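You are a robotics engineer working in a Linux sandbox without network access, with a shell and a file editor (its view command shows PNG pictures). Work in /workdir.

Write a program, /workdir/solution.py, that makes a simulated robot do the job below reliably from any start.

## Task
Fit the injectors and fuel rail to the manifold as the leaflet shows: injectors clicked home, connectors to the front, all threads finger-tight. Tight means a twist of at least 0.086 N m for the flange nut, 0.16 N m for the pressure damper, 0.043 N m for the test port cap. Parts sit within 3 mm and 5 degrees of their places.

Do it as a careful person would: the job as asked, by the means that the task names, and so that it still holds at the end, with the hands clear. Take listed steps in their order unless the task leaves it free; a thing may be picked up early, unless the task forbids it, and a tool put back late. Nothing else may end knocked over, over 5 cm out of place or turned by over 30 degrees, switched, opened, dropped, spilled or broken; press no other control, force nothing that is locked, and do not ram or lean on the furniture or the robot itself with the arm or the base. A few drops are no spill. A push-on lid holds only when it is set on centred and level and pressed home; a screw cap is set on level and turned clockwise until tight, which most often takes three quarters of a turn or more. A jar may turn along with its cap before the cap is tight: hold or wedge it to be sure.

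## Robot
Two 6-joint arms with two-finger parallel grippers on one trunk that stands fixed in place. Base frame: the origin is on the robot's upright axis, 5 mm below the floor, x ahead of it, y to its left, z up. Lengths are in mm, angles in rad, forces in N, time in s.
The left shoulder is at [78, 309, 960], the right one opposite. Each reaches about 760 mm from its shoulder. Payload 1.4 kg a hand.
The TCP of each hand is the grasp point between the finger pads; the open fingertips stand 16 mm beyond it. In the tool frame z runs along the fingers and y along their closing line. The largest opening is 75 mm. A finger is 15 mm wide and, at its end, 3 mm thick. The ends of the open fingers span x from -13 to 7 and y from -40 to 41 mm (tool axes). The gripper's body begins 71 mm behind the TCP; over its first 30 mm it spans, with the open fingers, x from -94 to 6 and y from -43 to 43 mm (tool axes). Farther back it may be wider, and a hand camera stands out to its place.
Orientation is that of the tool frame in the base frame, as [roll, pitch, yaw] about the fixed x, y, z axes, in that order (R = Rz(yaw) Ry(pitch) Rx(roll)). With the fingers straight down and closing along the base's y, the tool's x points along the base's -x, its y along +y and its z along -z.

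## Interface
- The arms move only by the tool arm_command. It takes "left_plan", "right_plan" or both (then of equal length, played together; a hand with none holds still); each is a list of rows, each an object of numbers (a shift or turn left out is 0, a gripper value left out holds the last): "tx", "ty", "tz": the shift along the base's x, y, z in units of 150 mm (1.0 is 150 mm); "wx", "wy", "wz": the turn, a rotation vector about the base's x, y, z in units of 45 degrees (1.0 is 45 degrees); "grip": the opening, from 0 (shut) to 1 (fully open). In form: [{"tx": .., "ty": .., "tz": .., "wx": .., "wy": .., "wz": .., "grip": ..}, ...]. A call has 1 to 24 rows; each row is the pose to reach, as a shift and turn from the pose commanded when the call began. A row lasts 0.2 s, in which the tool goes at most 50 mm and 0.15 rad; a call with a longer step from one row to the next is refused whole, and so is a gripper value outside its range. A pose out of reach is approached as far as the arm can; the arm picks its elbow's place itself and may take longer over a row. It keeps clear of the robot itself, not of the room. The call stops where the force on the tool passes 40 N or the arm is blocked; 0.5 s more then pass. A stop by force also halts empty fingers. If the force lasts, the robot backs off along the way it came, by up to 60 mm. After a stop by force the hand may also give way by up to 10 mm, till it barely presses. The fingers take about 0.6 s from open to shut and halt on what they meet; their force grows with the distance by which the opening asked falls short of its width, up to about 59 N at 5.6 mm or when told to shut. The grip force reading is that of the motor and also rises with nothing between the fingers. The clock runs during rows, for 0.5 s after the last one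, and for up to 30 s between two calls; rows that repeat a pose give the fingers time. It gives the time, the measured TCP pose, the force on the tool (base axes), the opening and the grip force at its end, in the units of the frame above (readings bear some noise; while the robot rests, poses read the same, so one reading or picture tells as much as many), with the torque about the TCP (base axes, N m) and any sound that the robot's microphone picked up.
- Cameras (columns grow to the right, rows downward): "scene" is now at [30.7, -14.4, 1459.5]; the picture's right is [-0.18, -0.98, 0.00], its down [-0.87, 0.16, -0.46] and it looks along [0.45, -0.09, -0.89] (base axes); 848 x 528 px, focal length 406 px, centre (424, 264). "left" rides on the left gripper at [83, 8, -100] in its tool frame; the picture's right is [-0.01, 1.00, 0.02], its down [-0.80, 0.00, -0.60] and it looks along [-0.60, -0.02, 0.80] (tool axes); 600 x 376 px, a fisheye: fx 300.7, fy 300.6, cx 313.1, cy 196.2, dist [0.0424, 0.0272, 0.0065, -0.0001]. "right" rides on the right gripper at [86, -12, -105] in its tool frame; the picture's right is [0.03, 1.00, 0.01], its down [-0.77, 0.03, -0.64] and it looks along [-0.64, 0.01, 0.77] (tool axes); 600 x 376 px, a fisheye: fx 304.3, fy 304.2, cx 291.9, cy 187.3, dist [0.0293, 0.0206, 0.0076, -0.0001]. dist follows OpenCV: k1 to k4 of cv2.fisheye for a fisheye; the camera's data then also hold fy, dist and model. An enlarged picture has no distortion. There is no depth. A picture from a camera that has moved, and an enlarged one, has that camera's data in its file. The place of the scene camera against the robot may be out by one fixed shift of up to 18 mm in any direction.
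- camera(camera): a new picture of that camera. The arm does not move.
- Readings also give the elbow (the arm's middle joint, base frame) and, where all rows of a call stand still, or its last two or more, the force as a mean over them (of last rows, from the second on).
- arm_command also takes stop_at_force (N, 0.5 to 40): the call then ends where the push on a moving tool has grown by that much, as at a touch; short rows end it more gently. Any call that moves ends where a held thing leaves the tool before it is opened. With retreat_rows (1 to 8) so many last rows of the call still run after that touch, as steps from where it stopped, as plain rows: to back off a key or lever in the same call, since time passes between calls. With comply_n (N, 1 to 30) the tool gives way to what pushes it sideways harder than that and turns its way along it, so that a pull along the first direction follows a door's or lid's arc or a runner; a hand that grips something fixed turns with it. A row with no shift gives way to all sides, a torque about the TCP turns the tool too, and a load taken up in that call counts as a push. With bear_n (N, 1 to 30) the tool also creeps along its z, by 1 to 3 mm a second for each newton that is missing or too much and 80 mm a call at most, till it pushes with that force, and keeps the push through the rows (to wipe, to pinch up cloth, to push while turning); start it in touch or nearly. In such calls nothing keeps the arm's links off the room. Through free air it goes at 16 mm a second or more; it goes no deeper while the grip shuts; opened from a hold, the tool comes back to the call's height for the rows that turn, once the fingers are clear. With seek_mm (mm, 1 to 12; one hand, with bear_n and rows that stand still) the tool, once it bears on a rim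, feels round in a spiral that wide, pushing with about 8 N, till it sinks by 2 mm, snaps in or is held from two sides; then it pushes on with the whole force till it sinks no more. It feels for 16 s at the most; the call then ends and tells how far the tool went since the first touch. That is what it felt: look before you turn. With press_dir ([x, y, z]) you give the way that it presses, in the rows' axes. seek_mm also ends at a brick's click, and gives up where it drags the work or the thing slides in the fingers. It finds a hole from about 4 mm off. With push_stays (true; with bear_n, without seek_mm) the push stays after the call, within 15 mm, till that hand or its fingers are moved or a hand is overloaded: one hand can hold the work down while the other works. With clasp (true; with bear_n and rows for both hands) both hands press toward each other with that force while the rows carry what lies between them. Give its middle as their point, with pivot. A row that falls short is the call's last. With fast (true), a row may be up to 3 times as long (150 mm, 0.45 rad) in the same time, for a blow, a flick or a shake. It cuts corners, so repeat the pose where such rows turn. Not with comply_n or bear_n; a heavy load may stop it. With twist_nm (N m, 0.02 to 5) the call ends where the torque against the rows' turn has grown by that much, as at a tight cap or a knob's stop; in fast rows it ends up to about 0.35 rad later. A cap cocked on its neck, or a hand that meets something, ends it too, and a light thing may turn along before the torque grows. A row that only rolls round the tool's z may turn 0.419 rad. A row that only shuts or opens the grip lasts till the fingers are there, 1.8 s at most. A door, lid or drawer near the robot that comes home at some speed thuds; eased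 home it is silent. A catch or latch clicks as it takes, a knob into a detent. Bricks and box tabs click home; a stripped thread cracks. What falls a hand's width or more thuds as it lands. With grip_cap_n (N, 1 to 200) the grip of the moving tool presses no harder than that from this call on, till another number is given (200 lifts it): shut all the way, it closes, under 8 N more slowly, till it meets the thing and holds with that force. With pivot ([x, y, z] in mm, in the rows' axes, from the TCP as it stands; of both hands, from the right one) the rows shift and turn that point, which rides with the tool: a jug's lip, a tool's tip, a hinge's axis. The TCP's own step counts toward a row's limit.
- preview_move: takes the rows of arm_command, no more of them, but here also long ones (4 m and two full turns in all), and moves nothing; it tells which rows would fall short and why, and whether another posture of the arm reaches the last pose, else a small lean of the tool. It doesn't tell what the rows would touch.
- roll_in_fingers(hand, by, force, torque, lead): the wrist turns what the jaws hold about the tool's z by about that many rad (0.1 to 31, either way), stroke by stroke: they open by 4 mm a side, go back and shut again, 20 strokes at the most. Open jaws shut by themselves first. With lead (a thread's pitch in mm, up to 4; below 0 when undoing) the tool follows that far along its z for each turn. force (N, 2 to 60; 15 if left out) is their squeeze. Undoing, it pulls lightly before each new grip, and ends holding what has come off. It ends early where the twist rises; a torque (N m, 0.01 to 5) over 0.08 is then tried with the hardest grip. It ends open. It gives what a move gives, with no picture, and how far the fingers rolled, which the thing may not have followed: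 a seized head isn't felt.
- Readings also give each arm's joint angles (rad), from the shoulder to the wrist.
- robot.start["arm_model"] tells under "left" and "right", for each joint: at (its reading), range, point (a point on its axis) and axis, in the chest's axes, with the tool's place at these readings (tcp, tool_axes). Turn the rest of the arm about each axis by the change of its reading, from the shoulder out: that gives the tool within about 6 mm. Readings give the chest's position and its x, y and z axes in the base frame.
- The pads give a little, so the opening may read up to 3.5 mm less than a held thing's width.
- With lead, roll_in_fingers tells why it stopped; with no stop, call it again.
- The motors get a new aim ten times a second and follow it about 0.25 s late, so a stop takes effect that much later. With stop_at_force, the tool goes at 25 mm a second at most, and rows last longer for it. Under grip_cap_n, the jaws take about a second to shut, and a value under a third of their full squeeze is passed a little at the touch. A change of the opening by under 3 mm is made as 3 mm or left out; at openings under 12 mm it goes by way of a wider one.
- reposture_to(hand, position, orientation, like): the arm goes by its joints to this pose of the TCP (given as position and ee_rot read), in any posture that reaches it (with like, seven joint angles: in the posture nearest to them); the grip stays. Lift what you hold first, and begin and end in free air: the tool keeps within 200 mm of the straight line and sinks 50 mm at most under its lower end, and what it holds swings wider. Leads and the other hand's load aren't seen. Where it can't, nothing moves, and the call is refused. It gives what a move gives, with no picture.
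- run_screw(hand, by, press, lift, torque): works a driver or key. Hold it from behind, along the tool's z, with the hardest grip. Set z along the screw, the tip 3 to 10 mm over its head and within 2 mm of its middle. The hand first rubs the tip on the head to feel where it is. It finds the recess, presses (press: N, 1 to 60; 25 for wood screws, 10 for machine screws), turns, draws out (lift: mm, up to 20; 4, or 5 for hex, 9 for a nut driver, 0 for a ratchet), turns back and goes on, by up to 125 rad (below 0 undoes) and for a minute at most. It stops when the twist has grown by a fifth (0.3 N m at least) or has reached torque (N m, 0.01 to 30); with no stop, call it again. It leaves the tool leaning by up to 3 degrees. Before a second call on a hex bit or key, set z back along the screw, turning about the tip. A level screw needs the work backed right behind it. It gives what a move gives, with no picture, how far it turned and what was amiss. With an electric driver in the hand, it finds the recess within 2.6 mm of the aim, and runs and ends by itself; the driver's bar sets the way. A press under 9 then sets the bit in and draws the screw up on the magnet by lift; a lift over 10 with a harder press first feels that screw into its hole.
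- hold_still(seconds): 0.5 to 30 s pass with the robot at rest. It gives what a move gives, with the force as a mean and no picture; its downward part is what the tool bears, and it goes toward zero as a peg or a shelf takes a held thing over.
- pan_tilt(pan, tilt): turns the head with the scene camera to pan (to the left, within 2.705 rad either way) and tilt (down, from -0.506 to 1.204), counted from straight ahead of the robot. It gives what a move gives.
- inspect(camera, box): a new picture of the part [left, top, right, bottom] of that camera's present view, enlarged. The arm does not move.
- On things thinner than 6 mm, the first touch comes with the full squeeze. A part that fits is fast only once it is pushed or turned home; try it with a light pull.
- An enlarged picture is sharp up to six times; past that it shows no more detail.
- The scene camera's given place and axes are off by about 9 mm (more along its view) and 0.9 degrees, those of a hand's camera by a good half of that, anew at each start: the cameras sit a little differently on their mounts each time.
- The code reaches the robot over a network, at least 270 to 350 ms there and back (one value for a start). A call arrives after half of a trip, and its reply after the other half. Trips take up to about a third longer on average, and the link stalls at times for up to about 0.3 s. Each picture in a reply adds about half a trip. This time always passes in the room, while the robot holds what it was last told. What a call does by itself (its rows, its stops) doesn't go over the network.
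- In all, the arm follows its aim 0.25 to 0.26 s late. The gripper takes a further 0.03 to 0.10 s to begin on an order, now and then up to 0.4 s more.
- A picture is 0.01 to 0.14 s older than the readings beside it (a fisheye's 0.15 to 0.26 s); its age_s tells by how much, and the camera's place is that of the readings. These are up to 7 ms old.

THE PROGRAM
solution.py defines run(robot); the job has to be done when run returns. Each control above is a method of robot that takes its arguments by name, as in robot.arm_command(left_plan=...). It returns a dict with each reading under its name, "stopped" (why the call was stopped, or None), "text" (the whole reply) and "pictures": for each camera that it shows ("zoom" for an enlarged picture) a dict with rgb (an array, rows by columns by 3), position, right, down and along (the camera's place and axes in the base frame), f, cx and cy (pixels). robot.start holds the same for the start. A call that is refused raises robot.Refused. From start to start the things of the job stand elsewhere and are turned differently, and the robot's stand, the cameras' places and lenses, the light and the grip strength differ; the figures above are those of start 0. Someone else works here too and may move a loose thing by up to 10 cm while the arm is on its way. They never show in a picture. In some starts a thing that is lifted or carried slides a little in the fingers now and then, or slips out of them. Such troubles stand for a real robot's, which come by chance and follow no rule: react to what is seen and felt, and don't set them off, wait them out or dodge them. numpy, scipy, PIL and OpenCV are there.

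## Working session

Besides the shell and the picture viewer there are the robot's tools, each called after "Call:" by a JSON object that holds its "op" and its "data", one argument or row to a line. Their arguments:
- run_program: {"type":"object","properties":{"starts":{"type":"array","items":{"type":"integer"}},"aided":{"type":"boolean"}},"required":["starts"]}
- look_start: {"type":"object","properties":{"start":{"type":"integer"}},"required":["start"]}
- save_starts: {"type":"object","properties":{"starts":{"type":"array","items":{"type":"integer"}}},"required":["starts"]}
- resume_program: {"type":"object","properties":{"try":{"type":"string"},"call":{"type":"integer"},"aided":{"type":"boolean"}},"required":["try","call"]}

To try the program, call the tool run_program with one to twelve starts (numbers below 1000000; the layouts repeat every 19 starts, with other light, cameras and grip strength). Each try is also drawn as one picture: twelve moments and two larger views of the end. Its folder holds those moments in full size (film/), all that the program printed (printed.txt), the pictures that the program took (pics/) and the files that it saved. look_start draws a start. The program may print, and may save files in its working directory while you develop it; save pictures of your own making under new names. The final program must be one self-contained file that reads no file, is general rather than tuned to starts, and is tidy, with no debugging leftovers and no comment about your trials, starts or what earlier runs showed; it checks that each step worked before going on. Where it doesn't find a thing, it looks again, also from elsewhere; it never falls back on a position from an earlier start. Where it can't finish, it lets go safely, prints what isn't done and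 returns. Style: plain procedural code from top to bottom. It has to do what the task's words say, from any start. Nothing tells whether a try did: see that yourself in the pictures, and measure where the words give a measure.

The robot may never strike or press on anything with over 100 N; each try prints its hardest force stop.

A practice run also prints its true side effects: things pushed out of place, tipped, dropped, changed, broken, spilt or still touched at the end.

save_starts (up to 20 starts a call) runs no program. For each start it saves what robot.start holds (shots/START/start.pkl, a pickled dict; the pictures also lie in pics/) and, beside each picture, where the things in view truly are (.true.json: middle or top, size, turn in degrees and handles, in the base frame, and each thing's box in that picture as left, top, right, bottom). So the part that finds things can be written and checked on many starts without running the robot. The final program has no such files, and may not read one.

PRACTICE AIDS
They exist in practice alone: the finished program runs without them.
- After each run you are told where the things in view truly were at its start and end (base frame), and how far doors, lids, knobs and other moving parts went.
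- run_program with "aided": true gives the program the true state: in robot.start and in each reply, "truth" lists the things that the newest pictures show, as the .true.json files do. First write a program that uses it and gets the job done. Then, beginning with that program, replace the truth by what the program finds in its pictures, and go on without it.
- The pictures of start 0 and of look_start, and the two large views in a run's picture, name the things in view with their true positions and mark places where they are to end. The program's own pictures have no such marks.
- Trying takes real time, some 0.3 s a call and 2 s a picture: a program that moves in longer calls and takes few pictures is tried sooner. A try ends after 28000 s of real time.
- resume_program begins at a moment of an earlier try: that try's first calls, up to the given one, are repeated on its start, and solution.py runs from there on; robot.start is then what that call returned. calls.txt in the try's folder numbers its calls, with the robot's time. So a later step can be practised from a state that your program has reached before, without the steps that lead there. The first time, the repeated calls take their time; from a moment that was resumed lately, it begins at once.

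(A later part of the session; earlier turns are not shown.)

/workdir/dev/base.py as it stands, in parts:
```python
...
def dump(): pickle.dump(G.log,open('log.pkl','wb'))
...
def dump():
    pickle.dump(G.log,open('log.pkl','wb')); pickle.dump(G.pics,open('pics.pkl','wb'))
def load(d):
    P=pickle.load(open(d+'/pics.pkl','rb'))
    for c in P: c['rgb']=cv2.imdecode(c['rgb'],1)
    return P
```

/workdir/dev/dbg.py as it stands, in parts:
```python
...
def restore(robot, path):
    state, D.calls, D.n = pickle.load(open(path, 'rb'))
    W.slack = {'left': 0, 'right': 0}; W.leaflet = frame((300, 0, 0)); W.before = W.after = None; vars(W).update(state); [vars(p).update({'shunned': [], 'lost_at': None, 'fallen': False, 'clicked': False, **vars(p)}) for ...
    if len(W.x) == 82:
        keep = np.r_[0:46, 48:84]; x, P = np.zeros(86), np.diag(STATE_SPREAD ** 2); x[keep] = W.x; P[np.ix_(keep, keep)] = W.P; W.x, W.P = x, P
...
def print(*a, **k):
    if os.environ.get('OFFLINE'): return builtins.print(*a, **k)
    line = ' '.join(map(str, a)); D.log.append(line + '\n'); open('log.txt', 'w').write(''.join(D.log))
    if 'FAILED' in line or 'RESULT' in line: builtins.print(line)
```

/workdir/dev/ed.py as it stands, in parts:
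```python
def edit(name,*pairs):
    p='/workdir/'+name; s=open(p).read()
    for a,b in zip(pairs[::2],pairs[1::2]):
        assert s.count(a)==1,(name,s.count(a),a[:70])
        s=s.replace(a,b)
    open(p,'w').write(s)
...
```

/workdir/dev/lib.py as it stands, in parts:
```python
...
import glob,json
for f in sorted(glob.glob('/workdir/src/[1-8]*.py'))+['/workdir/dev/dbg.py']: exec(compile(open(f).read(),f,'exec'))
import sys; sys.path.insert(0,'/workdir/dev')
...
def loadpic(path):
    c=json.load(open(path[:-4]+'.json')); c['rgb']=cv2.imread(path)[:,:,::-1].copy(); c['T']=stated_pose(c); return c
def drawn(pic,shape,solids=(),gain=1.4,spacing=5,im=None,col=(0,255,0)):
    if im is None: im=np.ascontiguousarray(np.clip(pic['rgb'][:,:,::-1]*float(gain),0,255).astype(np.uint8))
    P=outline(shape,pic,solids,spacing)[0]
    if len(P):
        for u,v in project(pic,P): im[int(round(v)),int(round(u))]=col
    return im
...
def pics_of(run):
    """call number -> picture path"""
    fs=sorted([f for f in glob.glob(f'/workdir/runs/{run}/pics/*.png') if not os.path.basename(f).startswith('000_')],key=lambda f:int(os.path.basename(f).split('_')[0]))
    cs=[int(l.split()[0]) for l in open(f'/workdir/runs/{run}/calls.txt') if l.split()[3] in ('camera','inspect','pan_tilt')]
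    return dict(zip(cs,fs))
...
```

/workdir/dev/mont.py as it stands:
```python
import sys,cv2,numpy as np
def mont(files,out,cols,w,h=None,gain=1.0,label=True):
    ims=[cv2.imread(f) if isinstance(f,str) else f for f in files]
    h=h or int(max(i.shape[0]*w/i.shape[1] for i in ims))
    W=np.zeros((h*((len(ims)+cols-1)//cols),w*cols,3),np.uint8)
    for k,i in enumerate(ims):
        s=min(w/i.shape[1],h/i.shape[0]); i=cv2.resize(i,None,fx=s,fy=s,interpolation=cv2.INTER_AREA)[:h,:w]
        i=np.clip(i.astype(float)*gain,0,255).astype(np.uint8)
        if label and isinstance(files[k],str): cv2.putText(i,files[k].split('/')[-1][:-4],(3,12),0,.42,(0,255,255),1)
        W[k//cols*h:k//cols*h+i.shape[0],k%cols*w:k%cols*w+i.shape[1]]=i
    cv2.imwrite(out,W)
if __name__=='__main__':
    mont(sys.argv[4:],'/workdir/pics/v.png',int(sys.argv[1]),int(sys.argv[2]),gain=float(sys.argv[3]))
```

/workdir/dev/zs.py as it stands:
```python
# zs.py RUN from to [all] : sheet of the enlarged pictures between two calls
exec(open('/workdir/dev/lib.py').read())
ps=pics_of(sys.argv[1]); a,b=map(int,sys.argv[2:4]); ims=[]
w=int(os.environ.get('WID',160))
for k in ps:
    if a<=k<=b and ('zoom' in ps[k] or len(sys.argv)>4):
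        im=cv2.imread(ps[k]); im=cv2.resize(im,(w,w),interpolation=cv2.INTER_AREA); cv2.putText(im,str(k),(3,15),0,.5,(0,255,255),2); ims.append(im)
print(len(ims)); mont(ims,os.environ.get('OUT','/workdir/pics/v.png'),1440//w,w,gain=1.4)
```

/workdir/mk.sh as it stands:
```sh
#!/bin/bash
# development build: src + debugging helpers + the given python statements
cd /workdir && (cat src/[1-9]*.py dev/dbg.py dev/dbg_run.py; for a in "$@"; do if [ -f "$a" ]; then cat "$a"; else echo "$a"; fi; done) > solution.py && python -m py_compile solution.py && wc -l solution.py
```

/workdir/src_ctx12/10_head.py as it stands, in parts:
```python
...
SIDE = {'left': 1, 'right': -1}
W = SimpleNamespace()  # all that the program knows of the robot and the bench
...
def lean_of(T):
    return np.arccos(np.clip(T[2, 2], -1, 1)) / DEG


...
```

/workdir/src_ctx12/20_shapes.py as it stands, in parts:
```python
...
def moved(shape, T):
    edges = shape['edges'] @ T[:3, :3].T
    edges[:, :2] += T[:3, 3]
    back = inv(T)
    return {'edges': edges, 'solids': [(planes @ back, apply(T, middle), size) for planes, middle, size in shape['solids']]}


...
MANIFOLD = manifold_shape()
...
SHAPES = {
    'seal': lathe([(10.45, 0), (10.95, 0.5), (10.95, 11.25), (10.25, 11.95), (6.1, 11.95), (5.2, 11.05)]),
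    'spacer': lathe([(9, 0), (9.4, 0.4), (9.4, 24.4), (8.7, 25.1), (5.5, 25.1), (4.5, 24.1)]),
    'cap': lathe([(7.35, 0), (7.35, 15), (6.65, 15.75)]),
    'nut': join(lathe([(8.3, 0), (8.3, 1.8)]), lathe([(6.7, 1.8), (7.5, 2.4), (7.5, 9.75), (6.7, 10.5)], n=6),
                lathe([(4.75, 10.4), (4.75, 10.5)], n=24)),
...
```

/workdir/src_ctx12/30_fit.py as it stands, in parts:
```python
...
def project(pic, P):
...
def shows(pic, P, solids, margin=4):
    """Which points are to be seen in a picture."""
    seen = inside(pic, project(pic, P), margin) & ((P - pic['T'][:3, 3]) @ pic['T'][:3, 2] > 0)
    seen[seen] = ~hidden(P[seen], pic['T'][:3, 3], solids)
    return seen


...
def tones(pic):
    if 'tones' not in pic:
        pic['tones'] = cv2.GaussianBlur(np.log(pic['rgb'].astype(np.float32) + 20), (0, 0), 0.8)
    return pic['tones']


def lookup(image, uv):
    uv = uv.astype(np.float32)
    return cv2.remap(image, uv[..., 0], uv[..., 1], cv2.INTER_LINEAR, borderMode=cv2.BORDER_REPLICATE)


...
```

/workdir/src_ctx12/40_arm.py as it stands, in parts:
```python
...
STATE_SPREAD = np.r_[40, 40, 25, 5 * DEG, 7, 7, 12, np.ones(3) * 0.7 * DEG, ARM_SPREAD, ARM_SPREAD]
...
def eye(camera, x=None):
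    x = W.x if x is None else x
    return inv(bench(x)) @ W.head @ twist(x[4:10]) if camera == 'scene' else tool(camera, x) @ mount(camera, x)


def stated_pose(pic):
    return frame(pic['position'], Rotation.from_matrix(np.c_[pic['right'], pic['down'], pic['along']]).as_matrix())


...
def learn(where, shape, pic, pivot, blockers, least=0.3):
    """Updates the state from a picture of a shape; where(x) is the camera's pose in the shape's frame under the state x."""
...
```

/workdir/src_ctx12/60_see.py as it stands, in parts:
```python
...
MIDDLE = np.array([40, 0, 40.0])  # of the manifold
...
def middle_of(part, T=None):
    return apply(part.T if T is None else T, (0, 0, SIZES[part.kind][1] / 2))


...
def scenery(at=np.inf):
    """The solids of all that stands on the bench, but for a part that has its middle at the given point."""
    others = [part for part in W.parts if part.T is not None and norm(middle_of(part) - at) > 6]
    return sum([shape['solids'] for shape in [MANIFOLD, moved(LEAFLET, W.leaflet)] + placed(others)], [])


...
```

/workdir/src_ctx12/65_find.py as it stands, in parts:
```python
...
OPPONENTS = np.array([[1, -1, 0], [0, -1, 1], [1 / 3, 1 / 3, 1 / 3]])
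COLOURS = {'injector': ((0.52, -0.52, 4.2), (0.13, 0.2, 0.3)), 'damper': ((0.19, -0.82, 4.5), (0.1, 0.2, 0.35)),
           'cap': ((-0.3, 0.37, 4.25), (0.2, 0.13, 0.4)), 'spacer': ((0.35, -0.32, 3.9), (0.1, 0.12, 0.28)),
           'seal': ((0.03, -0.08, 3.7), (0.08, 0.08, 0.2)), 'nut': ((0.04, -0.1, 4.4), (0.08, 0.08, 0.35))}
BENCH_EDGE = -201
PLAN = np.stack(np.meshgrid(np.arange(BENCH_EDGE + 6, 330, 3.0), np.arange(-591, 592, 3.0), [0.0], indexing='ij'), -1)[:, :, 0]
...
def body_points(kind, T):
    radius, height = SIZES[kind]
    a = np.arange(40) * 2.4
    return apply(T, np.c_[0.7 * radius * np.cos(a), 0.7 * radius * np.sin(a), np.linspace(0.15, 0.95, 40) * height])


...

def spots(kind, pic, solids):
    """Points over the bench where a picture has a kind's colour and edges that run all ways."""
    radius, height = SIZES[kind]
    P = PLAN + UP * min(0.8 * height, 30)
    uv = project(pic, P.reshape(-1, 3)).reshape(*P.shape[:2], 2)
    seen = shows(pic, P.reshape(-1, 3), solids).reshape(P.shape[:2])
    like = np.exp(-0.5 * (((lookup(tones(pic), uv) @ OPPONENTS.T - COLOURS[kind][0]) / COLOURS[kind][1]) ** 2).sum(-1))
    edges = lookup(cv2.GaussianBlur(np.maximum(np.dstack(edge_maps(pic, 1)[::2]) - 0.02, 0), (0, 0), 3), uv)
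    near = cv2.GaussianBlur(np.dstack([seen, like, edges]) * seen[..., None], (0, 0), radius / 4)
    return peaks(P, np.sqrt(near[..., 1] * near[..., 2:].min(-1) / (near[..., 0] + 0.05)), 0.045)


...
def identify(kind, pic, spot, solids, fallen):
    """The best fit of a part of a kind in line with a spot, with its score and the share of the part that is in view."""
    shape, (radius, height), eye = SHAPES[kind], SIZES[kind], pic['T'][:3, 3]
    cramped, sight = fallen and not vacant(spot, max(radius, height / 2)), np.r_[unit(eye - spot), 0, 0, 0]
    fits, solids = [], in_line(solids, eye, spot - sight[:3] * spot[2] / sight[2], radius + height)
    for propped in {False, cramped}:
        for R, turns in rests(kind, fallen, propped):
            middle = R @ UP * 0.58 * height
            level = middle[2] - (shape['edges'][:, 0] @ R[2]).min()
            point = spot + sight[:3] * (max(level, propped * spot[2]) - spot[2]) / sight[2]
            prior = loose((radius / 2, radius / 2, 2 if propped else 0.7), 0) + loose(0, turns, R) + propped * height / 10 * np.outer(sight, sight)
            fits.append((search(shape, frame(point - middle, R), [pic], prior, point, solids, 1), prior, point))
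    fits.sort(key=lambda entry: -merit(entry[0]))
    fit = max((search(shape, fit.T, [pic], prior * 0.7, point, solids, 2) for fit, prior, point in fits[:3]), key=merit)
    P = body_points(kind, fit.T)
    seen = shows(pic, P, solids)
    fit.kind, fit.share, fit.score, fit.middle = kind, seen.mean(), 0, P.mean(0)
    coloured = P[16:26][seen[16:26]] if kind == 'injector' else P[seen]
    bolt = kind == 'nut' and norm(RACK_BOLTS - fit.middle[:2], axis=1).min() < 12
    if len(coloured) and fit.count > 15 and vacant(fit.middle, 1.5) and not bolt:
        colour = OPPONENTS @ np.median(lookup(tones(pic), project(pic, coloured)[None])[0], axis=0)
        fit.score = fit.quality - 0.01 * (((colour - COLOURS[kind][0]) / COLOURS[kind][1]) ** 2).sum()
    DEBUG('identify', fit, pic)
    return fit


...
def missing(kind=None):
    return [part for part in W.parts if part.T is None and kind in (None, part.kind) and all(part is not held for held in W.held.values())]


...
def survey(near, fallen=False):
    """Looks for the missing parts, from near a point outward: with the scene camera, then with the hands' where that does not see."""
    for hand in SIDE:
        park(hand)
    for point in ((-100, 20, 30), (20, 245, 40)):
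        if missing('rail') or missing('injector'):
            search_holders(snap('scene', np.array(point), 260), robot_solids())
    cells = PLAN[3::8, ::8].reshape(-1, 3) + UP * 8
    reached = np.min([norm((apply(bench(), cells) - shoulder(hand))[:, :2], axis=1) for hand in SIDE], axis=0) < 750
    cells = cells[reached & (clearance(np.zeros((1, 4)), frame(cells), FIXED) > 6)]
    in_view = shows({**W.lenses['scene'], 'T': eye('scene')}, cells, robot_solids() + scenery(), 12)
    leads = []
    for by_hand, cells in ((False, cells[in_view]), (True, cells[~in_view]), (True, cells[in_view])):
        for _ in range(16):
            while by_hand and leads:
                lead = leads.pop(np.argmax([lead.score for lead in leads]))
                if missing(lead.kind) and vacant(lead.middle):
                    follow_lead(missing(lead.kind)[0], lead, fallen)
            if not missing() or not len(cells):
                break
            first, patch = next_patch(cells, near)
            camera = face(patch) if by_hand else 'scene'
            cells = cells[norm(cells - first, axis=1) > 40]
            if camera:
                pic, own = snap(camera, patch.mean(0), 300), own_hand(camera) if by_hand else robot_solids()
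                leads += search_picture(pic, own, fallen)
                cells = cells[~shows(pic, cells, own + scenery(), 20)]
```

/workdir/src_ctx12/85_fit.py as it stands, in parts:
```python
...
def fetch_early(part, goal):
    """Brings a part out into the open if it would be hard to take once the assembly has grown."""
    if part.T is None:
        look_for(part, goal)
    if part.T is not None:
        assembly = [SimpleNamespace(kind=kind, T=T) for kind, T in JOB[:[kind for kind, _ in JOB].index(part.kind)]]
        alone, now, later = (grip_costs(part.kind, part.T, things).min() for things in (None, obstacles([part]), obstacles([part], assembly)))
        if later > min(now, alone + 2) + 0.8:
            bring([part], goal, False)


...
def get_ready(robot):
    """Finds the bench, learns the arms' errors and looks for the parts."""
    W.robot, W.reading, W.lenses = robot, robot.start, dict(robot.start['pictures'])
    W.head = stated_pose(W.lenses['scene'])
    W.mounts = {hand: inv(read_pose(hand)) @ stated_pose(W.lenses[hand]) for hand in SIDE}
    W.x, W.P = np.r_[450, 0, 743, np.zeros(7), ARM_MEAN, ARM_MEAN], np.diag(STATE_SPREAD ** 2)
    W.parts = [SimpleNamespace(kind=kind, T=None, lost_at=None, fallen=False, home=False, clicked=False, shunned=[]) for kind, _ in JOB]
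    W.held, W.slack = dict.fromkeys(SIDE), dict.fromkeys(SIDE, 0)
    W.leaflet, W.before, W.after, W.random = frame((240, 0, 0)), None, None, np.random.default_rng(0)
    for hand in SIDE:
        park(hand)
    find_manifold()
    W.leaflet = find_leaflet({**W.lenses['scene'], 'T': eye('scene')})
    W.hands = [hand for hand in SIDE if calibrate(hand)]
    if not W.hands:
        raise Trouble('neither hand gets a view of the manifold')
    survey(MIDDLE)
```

View /workdir/pics/v.png

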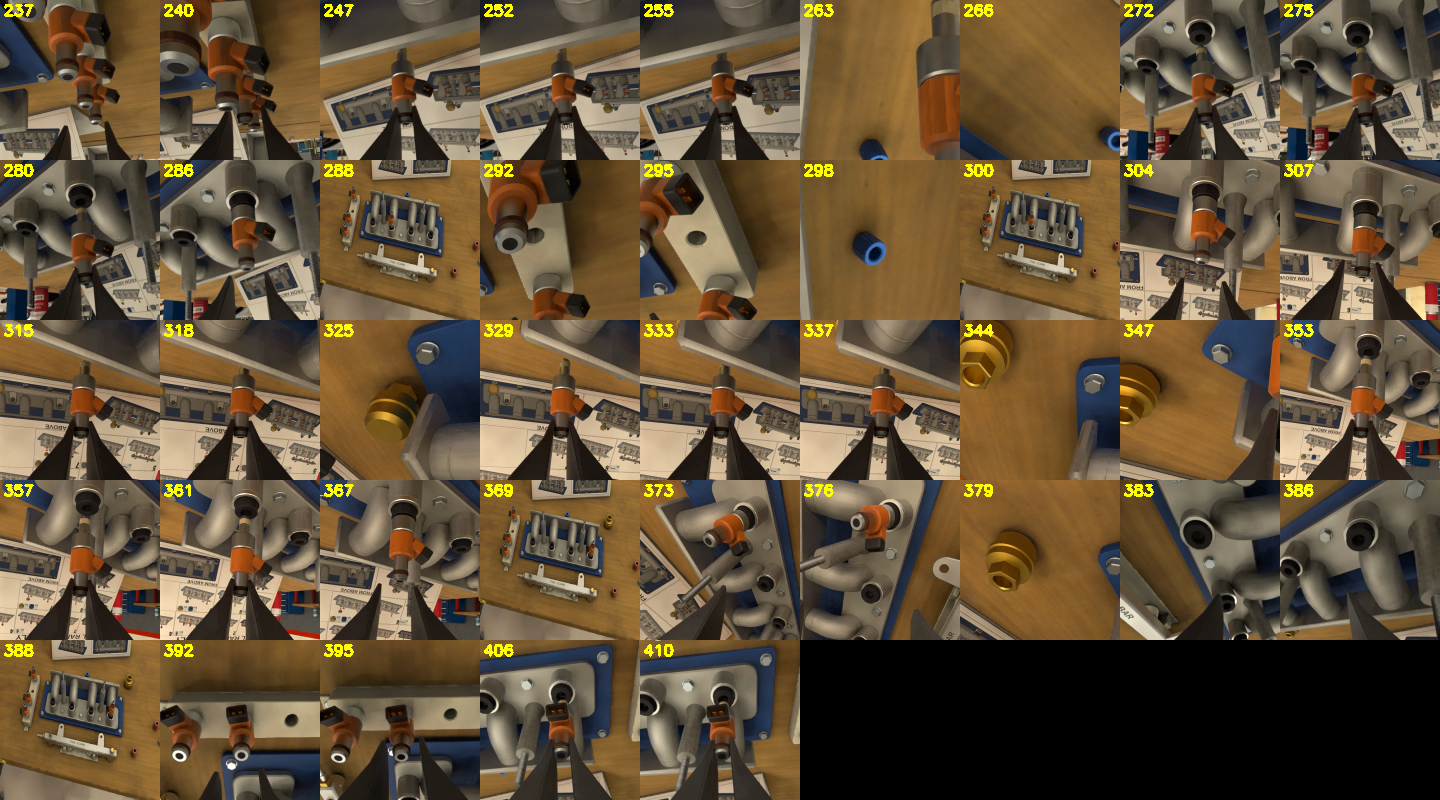

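View /workdir/pics/v2.png

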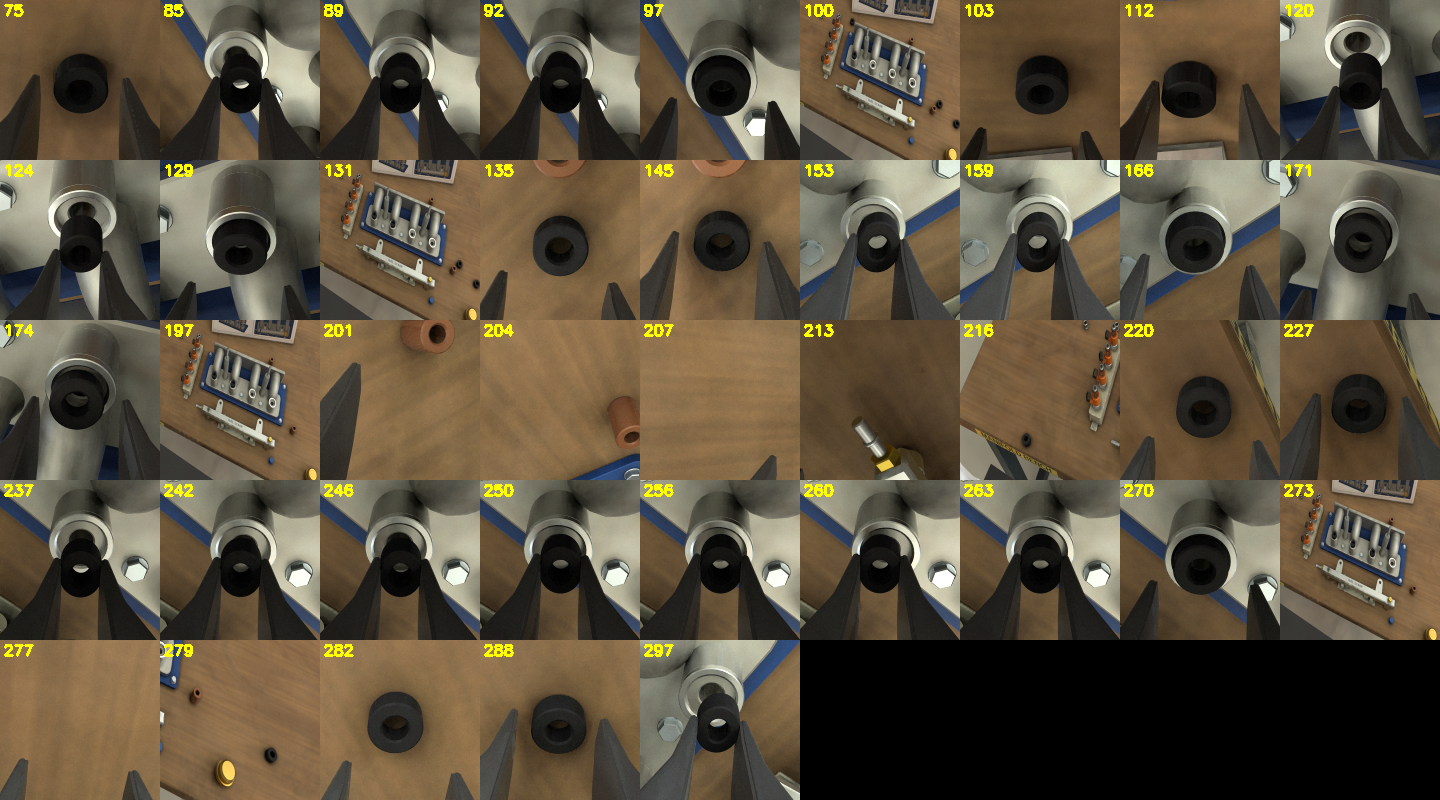

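```bash
cd /workdir && cat > dev/v2.py <<'EOF'
exec(open('/workdir/dev/lib.py').read())
run=sys.argv[1]; n=int(run.split('start')[1])%19
restore(SimpleNamespace(start=None),f'/workdir/data/lay{n}.pkl')
inj=[p for p in W.parts if p.kind=='injector' and lean_of(p.T)>20][0]; T0=inj.T; print(T0.round(2), lean_of(T0), middle_of(inj))
ps=pics_of(run); ims=[]
def DEBUG(what,fit,*a):
    if what=='identify' and fit.kind=='injector':
        P=body_points('injector',fit.T)[16:26]; colour=OPPONENTS@np.median(lookup(tones(a[0]),project(a[0],P)[None])[0],axis=0)
        print(f'   identify score={fit.score:.2f} q={fit.quality:.2f} n={fit.count} share={fit.share:.2f}',fit.T[:3,3],fit.T[:3,2],fit.T[:3,0],'colour',colour)
        ims.append(drawn(a[0],moved(SHAPES['injector'],fit.T)))
first=True
for k in list(ps)[:int(sys.argv[2])]:
    if 'zoom' not in ps[k]: continue
    pic=loadpic(ps[k])
    if pic['position'][2]<1400: continue
    if first:
        W.head=stated_pose(pic); W.x[4:10]=0; W.P=np.diag(STATE_SPREAD**2); W.P[:4,:4]*=1e-4
        print(learn(lambda x: eye('scene',x),MANIFOLD,pic,MIDDLE,[],0.4)); first=False
    pic['T']=eye('scene'); inj.T=None
    if shows(pic,body_points('injector',T0),[]).mean()>0.9:
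        sp=spots('injector',pic,scenery()); print(k,sp)
        for s in sp:
            if norm(s-middle_of(inj,T0))<50: identify('injector',pic,s,scenery(),False); identify('injector',pic,s,scenery(),True)
        ims.append(drawn(pic,moved(SHAPES['injector'],T0),col=(255,0,255)))
        P=body_points('injector',T0)[16:26]; print('   colour at truth',OPPONENTS@np.median(lookup(tones(pic),project(pic,P)[None])[0],axis=0))
mont(ims[:6],'/workdir/pics/v.png',3,500)
EOF
python dev/v2.py 066_start243 45; OUT=pics/v2.png python dev/zs.py 066_start243 55 220
```

```text
[[  0.03   1.    -0.03  82.02]
 [  0.03   0.03   1.   279.88]
 [  1.    -0.03  -0.03  11.95]
 [  0.     0.     0.     1.  ]] 91.8344749552999 [ 80.99 316.05  10.79]
True
48 [[ -3. 261.  30.]
 [ 63. 309.  30.]]
   identify score=0.34 q=0.47 n=227 share=1.00 [ 84.37 280.1    8.02] [-0.07  1.    0.02] [-0.02 -0.02  1.  ] colour [ 0.54 -1.23  4.16]
   identify score=0.34 q=0.47 n=227 share=1.00 [ 84.37 280.1    8.02] [-0.07  1.    0.02] [-0.02 -0.02  1.  ] colour [ 0.54 -1.23  4.16]
   colour at truth [ 0.55 -1.24  4.15]
52 [[ 66. 309.  30.]]
   identify score=0.25 q=0.39 n=222 share=1.00 [ 83.53 279.29   9.04] [-0.07  1.    0.04] [ 0.98  0.08 -0.21] colour [ 0.59 -1.25  4.12]
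   identify score=0.25 q=0.39 n=222 share=1.00 [ 83.53 279.29   9.04] [-0.07  1.    0.04] [ 0.98  0.08 -0.21] colour [ 0.59 -1.25  4.12]
   colour at truth [ 0.58 -1.25  4.12]
56 [[ 63. 309.  30.]]
   identify score=0.32 q=0.45 n=223 share=1.00 [ 84.01 280.01   8.23] [-0.06  1.    0.02] [-0.02 -0.02  1.  ] colour [ 0.52 -1.24  4.21]
   identify score=0.32 q=0.45 n=223 share=1.00 [ 84.01 280.01   8.23] [-0.06  1.    0.02] [-0.02 -0.02  1.  ] colour [ 0.52 -1.24  4.21]
   colour at truth [ 0.57 -1.2   4.14]
41
```

View /workdir/pics/v.png

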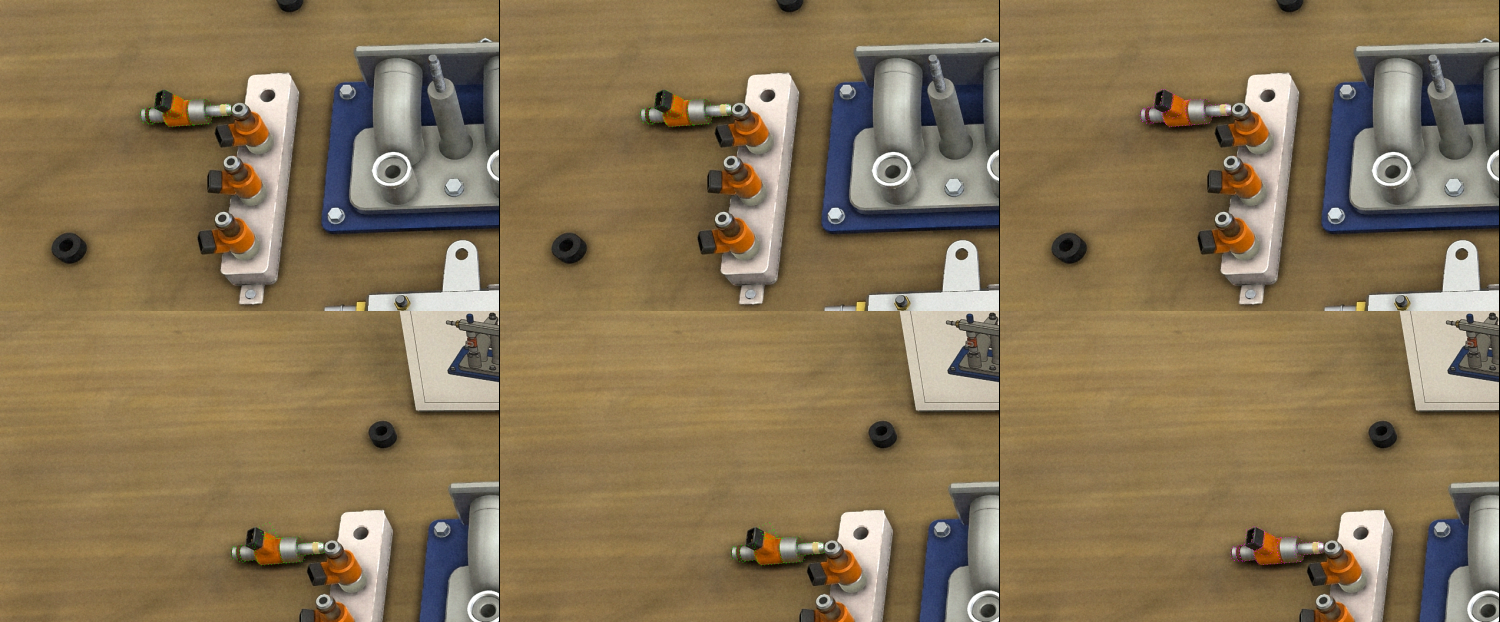

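View /workdir/pics/v2.png

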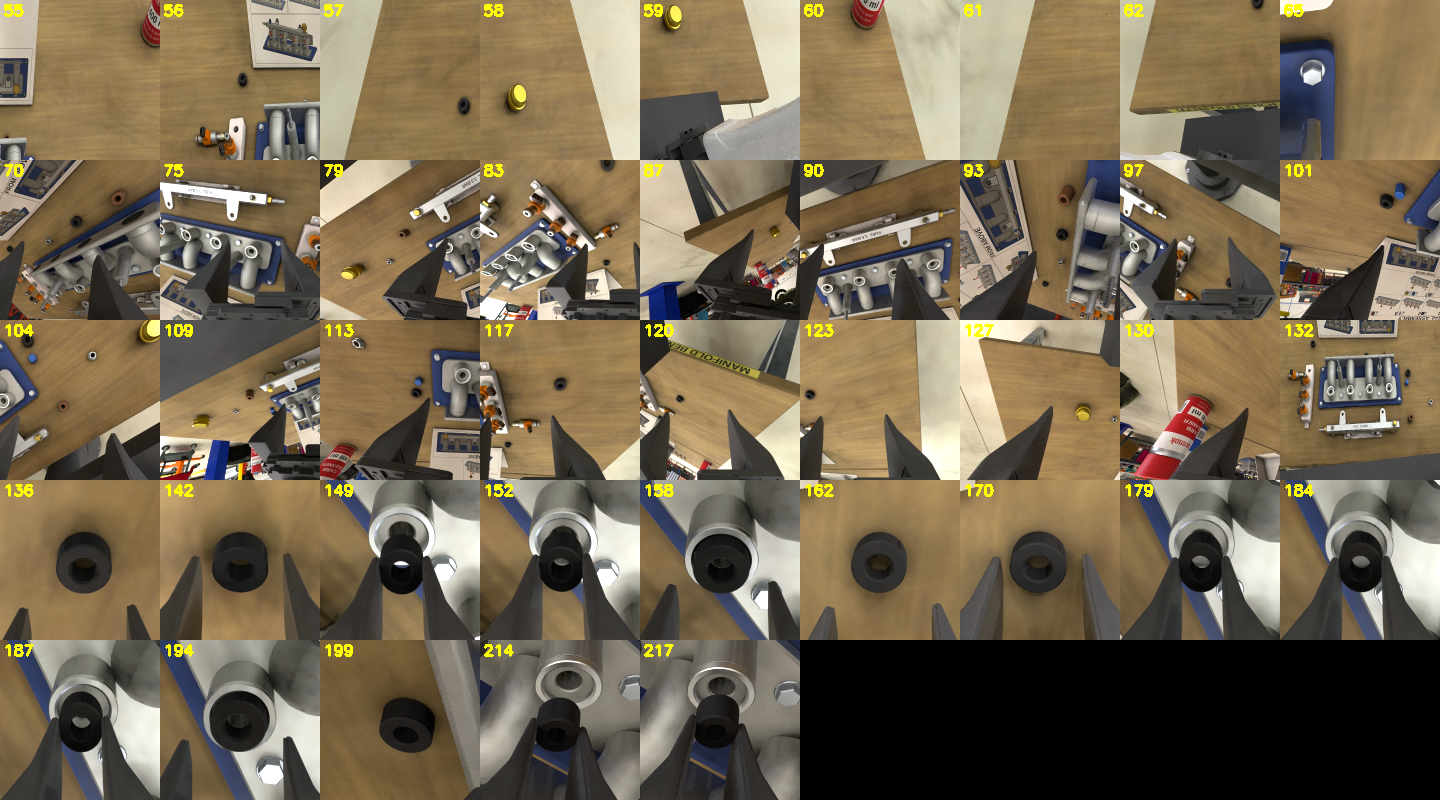

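```bash
cd /workdir && grep -n "def tones" -A12 src/30_fit.py; cat > dev/v3.py <<'EOF'
exec(open('/workdir/dev/lib.py').read())
def DEBUG(*a): pass
out=[]; done=set()
for d in sorted(glob.glob('/workdir/runs/0[2-6]*_start*'))[::-1]:
    run=os.path.basename(d); s=int(run.split('start')[1]); n=s%19
    if s in done or not os.path.exists(d+'/calls.txt'): continue
    try: ps=pics_of(run)
    except Exception: continue
    if not ps or list(ps)[0]>5 or float(open(d+'/calls.txt').readline().split()[1])>20: continue
    restore(SimpleNamespace(start=None),f'/workdir/data/lay{n}.pkl'); first=True; got={}; cnt=0
    for k in ps:
        if 'zoom' not in ps[k]: continue
        c=json.load(open(ps[k][:-4]+'.json'))
        if c['position'][2]<1400:
            if cnt>1: break
            continue
        pic=loadpic(ps[k]); cnt+=1
        if first:
            W.head=stated_pose(pic); W.x[4:10]=0; W.P=np.diag(STATE_SPREAD**2); W.P[:4,:4]*=1e-4
            if not learn(lambda x: eye('scene',x),MANIFOLD,pic,MIDDLE,[],0.4): break
            first=False; continue
        pic['T']=eye('scene')
        for i,p in enumerate(W.parts):
            if p.kind=='rail' or p.T is None: continue
            P=body_points(p.kind,p.T); P=P[16:26] if p.kind=='injector' else P
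            if shows(pic,P,scenery(at=middle_of(p))).mean()>0.85:
                out.append((s,p.kind,i,OPPONENTS@np.median(lookup(tones(pic),project(pic,P)[None])[0],axis=0),lean_of(p.T)))
        done.add(s)
pickle.dump(out,open('/workdir/data/colours.pkl','wb')); print(len(done),'starts')
for kind in COLOURS:
    C=np.array([c for s,k,i,c,l in out if k==kind]); print(kind,len(C),'now',COLOURS[kind]); print(np.percentile(C,[0.5,3,16,50,84,97,99.5],axis=0).T)
EOF
time python dev/v3.py
```

```text
72:def tones(pic):
73-    if 'tones' not in pic:
74-        pic['tones'] = cv2.GaussianBlur(np.log(pic['rgb'].astype(np.float32) + 20), (0, 0), 0.8)
75-    return pic['tones']
76-
77-
78-def lookup(image, uv):
79-    uv = uv.astype(np.float32)
80-    return cv2.remap(image, uv[..., 0], uv[..., 1], cv2.INTER_LINEAR, borderMode=cv2.BORDER_REPLICATE)
81-
82-
83-def linearise(pic, P, tangent, pivot):
84-    """Pixels, edge normals, and the pixels' rates of change with a shift and a turn about pivot."""
122 starts
injector 1669 now ((0.52, -0.52, 4.2), (0.13, 0.2, 0.3))
[[ 0.05  0.38  0.47  0.55  0.65  0.78  0.83]
 [-1.22 -1.01 -0.77 -0.55 -0.36 -0.24 -0.18]
 [ 3.71  4.02  4.12  4.24  4.39  4.6   5.14]]
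damper 303 now ((0.19, -0.82, 4.5), (0.1, 0.2, 0.35))
[[-0.02  0.07  0.13  0.19  0.28  0.34  0.35]
 [-1.1  -1.06 -0.9  -0.68 -0.58 -0.49 -0.08]
 [ 3.75  4.17  4.33  4.46  4.58  4.7   4.83]]
cap 254 now ((-0.3, 0.37, 4.25), (0.2, 0.13, 0.4))
[[-0.48 -0.46 -0.36 -0.29 -0.2  -0.11  0.08]
 [ 0.2   0.27  0.31  0.39  0.46  0.52  0.57]
 [ 3.89  4.13  4.26  4.45  4.6   4.74  4.81]]
spacer 584 now ((0.35, -0.32, 3.9), (0.1, 0.12, 0.28))
[[ 0.17  0.27  0.32  0.38  0.45  0.53  0.56]
 [-0.59 -0.53 -0.42 -0.31 -0.19 -0.1  -0.08]
 [ 3.34  3.74  3.82  3.96  4.11  4.29  4.65]]
seal 1413 now ((0.03, -0.08, 3.7), (0.08, 0.08, 0.2))
[[-0.05 -0.03 -0.01  0.03  0.08  0.12  0.17]
 [-0.42 -0.14 -0.09 -0.04 -0.01  0.03  0.04]
 [ 3.38  3.59  3.71  3.87  4.02  4.17  4.73]]
nut 665 now ((0.04, -0.1, 4.4), (0.08, 0.08, 0.35))
[[-0.06 -0.04  0.01  0.07  0.14  0.22  0.29]
 [-0.43 -0.31 -0.21 -0.13 -0.07 -0.01  0.01]
 [ 3.76  4.04  4.16  4.35  4.54  4.67  4.77]]
real	2m14.958s
user	2m30.317s
sys	0m2.288s
```

```bash
cd /workdir && cat > dev/v4.py <<'EOF'
exec(open('/workdir/dev/lib.py').read())
out=pickle.load(open('/workdir/data/colours.pkl','rb'))
im=np.full((800,800,3),255,np.uint8); cols={'injector':(0,120,255),'damper':(0,200,200),'cap':(255,0,0),'spacer':(40,40,160),'seal':(0,0,0),'nut':(0,160,0)}
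for kind in COLOURS:
    S=sorted({s for s,k,i,c,l in out if k==kind}); C=np.array([np.median([c for s2,k,i,c,l in out if k==kind and s2==s],axis=0) for s in S])
    d=(((C-COLOURS[kind][0])/COLOURS[kind][1])**2).sum(1); o=np.argsort(-d)[:5]
    print(kind,len(S),'mean',C.mean(0),'sd',C.std(0),'min',C.min(0),'max',C.max(0),'worst',[(S[i],round(d[i],1)) for i in o])
    f=lambda c:(int(300+c[0]*400),int(260-c[1]*400))
    for c in C: cv2.circle(im,f(c),3,cols[kind],-1)
    cv2.ellipse(im,f(COLOURS[kind][0]),tuple(int(800*v) for v in COLOURS[kind][1][:2]),0,0,360,cols[kind],1)
cv2.imwrite('/workdir/pics/v.png',im)
print([(s,c) for s,k,i,c,l in out if s==246 and k=='injector' and l>20][:4])
EOF
python dev/v4.py | sed 's/np.float64//g'; cp pics/v.png pics/v3.png; python dev/v2.py 066_start246 45
```

```text
injector 121 mean [ 0.55 -0.57  4.25] sd [0.11 0.21 0.15] min [ 0.03 -1.17  3.67] max [ 0.8  -0.07  5.14] worst [(238, (25.8)), (152, (19.4)), (246, (11.7)), (202, (10.0)), (76, (7.1))]
damper 99 mean [ 0.2  -0.69  4.45] sd [0.08 0.19 0.16] min [-0.06 -1.09  3.75] max [0.35 0.01 4.88] worst [(169, (22.5)), (207, (21.3)), (93, (21.0)), (245, (14.9)), (143, (5.2))]
cap 97 mean [-0.28  0.39  4.44] sd [0.1  0.07 0.17] min [-0.48  0.16  3.81] max [0.13 0.58 4.83] worst [(62, (5.0)), (105, (3.7)), (24, (2.9)), (200, (2.4)), (123, (2.3))]
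spacer 120 mean [ 0.39 -0.31  3.98] sd [0.07 0.11 0.15] min [ 0.17 -0.59  3.33] max [ 0.55 -0.08  4.65] worst [(238, (10.9)), (62, (7.1)), (143, (6.2)), (58, (5.7)), (88, (5.6))]
seal 121 mean [ 0.03 -0.05  3.87] sd [0.04 0.05 0.14] min [-0.04 -0.42  3.36] max [0.17 0.04 4.61] worst [(238, (41.2)), (200, (7.5)), (105, (6.0)), (234, (5.1)), (60, (4.8))]
nut 120 mean [ 0.06 -0.13  4.38] sd [0.07 0.08 0.18] min [-0.09 -0.43  3.76] max [0.29 0.01 4.79] worst [(24, (16.5)), (4, (15.4)), (62, (10.1)), (118, (8.7)), (119, (8.7))]
[(246, array([ 0.71, -1.34,  4.35])), (246, array([ 0.71, -1.33,  4.36]))]
[[ -0.97  -0.2   -0.13 -84.85]
 [ -0.14   0.06   0.99 213.24]
 [ -0.19   0.98  -0.09  14.26]
 [  0.     0.     0.     1.  ]] 94.96136533615991 [-89.46 249.01  11.13]
True
57 [[-102.  273.   30.]]
   identify score=0.19 q=0.25 n=217 share=1.00 [-96.02 316.93  11.75] [ 0.17 -0.98 -0.03] [ 0.95  0.18 -0.24] colour [ 0.2  -0.39  4.26]
   identify score=0.07 q=0.28 n=243 share=1.00 [-88.27 216.55  19.03] [-0.34  0.88  0.32] [ 0.55 -0.09  0.83] colour [ 0.71 -1.37  4.35]
   colour at truth [ 0.71 -1.33  4.36]
```

View /workdir/pics/v3.png

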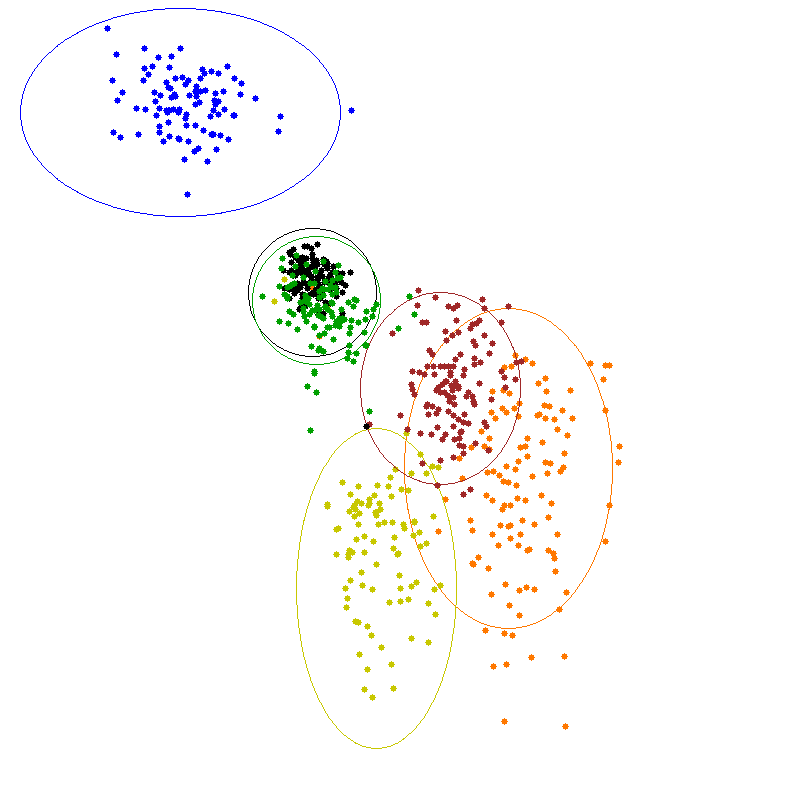

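```bash
cd /workdir && grep -n "COLOURS" src/*.py | cut -c1-200; python - <<'EOF'
exec(open('/workdir/dev/ed.py').read())
edit('src/65_find.py',
"""COLOURS = {'injector': ((0.52, -0.52, 4.2), (0.13, 0.2, 0.3)), 'damper': ((0.19, -0.82, 4.5), (0.1, 0.2, 0.35)),
           'cap': ((-0.3, 0.37, 4.25), (0.2, 0.13, 0.4)), 'spacer': ((0.35, -0.32, 3.9), (0.1, 0.12, 0.28)),
           'seal': ((0.03, -0.08, 3.7), (0.08, 0.08, 0.2)), 'nut': ((0.04, -0.1, 4.4), (0.08, 0.08, 0.35))}
""","""COLOURS = {'injector': ((0.58, -0.68, 4.2), (0.14, 0.4, 0.3)), 'damper': ((0.19, -0.82, 4.5), (0.11, 0.21, 0.35)),
           'cap': ((-0.3, 0.38, 4.3), (0.2, 0.14, 0.4)), 'spacer': ((0.37, -0.32, 3.9), (0.1, 0.14, 0.28)),
           'seal': ((0.03, -0.07, 3.74), (0.08, 0.08, 0.22)), 'nut': ((0.04, -0.1, 4.4), (0.08, 0.08, 0.35))}
""",
"""def spots(kind, pic, solids):""","""def off_colour(kind, tone):
    \"\"\"The square of how many spreads each of some tones is from the colour of a kind.\"\"\"
    return (((tone @ OPPONENTS.T - COLOURS[kind][0]) / COLOURS[kind][1] / W.leeway[kind]) ** 2).sum(-1)


def spots(kind, pic, solids):""",
"""    like = np.exp(-0.5 * (((lookup(tones(pic), uv) @ OPPONENTS.T - COLOURS[kind][0]) / COLOURS[kind][1]) ** 2).sum(-1))
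""","""    like = np.exp(-0.5 * off_colour(kind, lookup(tones(pic), uv)))
""",
"""        colour = OPPONENTS @ np.median(lookup(tones(pic), project(pic, coloured)[None])[0], axis=0)
        fit.score = fit.quality - 0.01 * (((colour - COLOURS[kind][0]) / COLOURS[kind][1]) ** 2).sum()
""","""        fit.score = fit.quality - 0.01 * off_colour(kind, np.median(lookup(tones(pic), project(pic, coloured)[None])[0], axis=0))
""",
"""                cells = cells[~shows(pic, cells, own + scenery(), 20)]
""","""                cells = cells[~shows(pic, cells, own + scenery(), 20)]
    for kind in {part.kind for part in missing()}:  # the next search is less strict about their colour
        W.leeway[kind] += 0.4
""")
edit('src/85_fit.py',"W.held, W.slack = dict.fromkeys(SIDE), dict.fromkeys(SIDE, 0)","W.held, W.slack, W.leeway = dict.fromkeys(SIDE), dict.fromkeys(SIDE, 0), dict.fromkeys(SHAPES, 1)",
"if later > min(now, alone + 2) + 0.8:","if later >= min(now, alone + 2) + 0.8:")
edit('dev/dbg.py',"W.slack = {'left': 0, 'right': 0};","W.slack = {'left': 0, 'right': 0}; W.leeway = dict.fromkeys(SHAPES, 1);")
EOF
python dev/v2.py 066_start243 45 | grep -v "at truth"; python dev/v2.py 066_start246 45; grep -n "def plug_turn" -A22 src/30_fit.py
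```

```text
src/65_find.py:5:COLOURS = {'injector': ((0.52, -0.52, 4.2), (0.13, 0.2, 0.3)), 'damper': ((0.19, -0.82, 4.5), (0.1, 0.2, 0.35)),
src/65_find.py:104:    like = np.exp(-0.5 * (((lookup(tones(pic), uv) @ OPPONENTS.T - COLOURS[kind][0]) / COLOURS[kind][1]) ** 2).sum(-1))
src/65_find.py:190:        fit.score = fit.quality - 0.01 * (((colour - COLOURS[kind][0]) / COLOURS[kind][1]) ** 2).sum()
src/65_find.py:216:    for kind in COLOURS:
[[  0.03   1.    -0.03  82.02]
 [  0.03   0.03   1.   279.88]
 [  1.    -0.03  -0.03  11.95]
 [  0.     0.     0.     1.  ]] 91.8344749552999 [ 80.99 316.05  10.79]
True
48 [[ 69. 315.  30.]
 [ -3. 264.  30.]]
   identify score=0.44 q=0.46 n=228 share=1.00 [ 83.33 279.29   9.74] [-0.06  1.    0.02] [-0.02 -0.02  1.  ] colour [ 0.54 -1.23  4.16]
   identify score=0.44 q=0.46 n=228 share=1.00 [ 83.33 279.29   9.74] [-0.06  1.    0.02] [-0.02 -0.02  1.  ] colour [ 0.54 -1.23  4.16]
52 [[ 69. 315.  30.]]
   identify score=0.36 q=0.38 n=235 share=1.00 [ 83.55 279.33   9.05] [-0.07  1.    0.03] [-0.49 -0.06  0.87] colour [ 0.52 -1.26  4.15]
   identify score=0.36 q=0.38 n=235 share=1.00 [ 83.55 279.33   9.05] [-0.07  1.    0.03] [-0.49 -0.06  0.87] colour [ 0.52 -1.26  4.15]
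56 [[ 69. 315.  30.]]
   identify score=0.43 q=0.45 n=228 share=1.00 [ 82.96 279.13  10.09] [-0.06  1.    0.01] [-0.02 -0.02  1.  ] colour [ 0.52 -1.24  4.21]
   identify score=0.43 q=0.45 n=228 share=1.00 [ 82.96 279.13  10.09] [-0.06  1.    0.01] [-0.02 -0.02  1.  ] colour [ 0.52 -1.24  4.21]
[[ -0.97  -0.2   -0.13 -84.85]
 [ -0.14   0.06   0.99 213.24]
 [ -0.19   0.98  -0.09  14.26]
 [  0.     0.     0.     1.  ]] 94.96136533615991 [-89.46 249.01  11.13]
True
57 [[-102.  249.   30.]]
   identify score=0.45 q=0.49 n=222 share=1.00 [-85.37 213.37  14.79] [-0.12  0.99 -0.1 ] [-0.97 -0.13 -0.21] colour [ 0.71 -1.34  4.35]
   identify score=0.45 q=0.49 n=222 share=1.00 [-85.37 213.37  14.79] [-0.12  0.99 -0.1 ] [-0.97 -0.13 -0.21] colour [ 0.71 -1.34  4.35]
   colour at truth [ 0.71 -1.33  4.36]
188:def plug_turn(T, pic, blockers):
189-    """The turn about its axis that takes the connector of an injector at T to where the picture has its edges and its black hood."""
190-    eye, middle = pic['T'][:3, 3], apply(T, UP * 45)
191-    scale, blockers = pic['f'] / norm(middle - eye), in_line(blockers, eye, middle, 32)
192-    shrink = max(1, round(scale / 2))
193-    maps, turns, scores = edge_maps(pic, shrink), np.arange(-180, 180, 3) * DEG, []
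194-    hood = apply(PLUG_FRAME, [(x, y, z) for x in (19, 22.5, 26) for y in (-6, -2, 2, 6) for z in (-3, 3)])
195-    for turn in turns:
196-        pose = T @ frame(R=rz(turn))
197-        shape = moved({**SHAPES['injector'], 'edges': PLUG['edges']}, pose)
198-        P, tangent = outline(shape, pic, blockers, scale)
199-        uv, normal, _ = linearise(pic, P, tangent, middle)
200-        u, v = np.minimum((uv + 0.5) / shrink, np.array(maps.shape[:0:-1]) - 1).astype(int).T
201-        edges = (maps[np.round(heading(normal.T) * 8 / np.pi).astype(int) % 8, v, u] - 0.03).sum()
202-        P = apply(pose, hood)
203-        u, v = project(pic, P[shows(pic, P, blockers + shape['solids'][2:])]).round().astype(int).T
204-        black = np.clip((4.45 - tones(pic)[v, u].max(-1)) / 0.2, -1, 1).sum()
205-        scores.append(edges + black / 4 - min(3, abs(turn) / (3 * DEG)) + 10 * min(0, P[:, 2].min() + 3))
206-    return turns[np.argmax(scores)]
207-
208-
209-def fit_kind(kind, T, pic, prior, pivot, blockers, tries=3):
210-    """As search, for a part of a kind. An injector may be turned any way about its axis."""
```

```bash
cd /workdir && ./mk.sh "DEADLINE=4000" "LAST=5" "MOST_TROUBLES=14"
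```

```text
2314 solution.py
```

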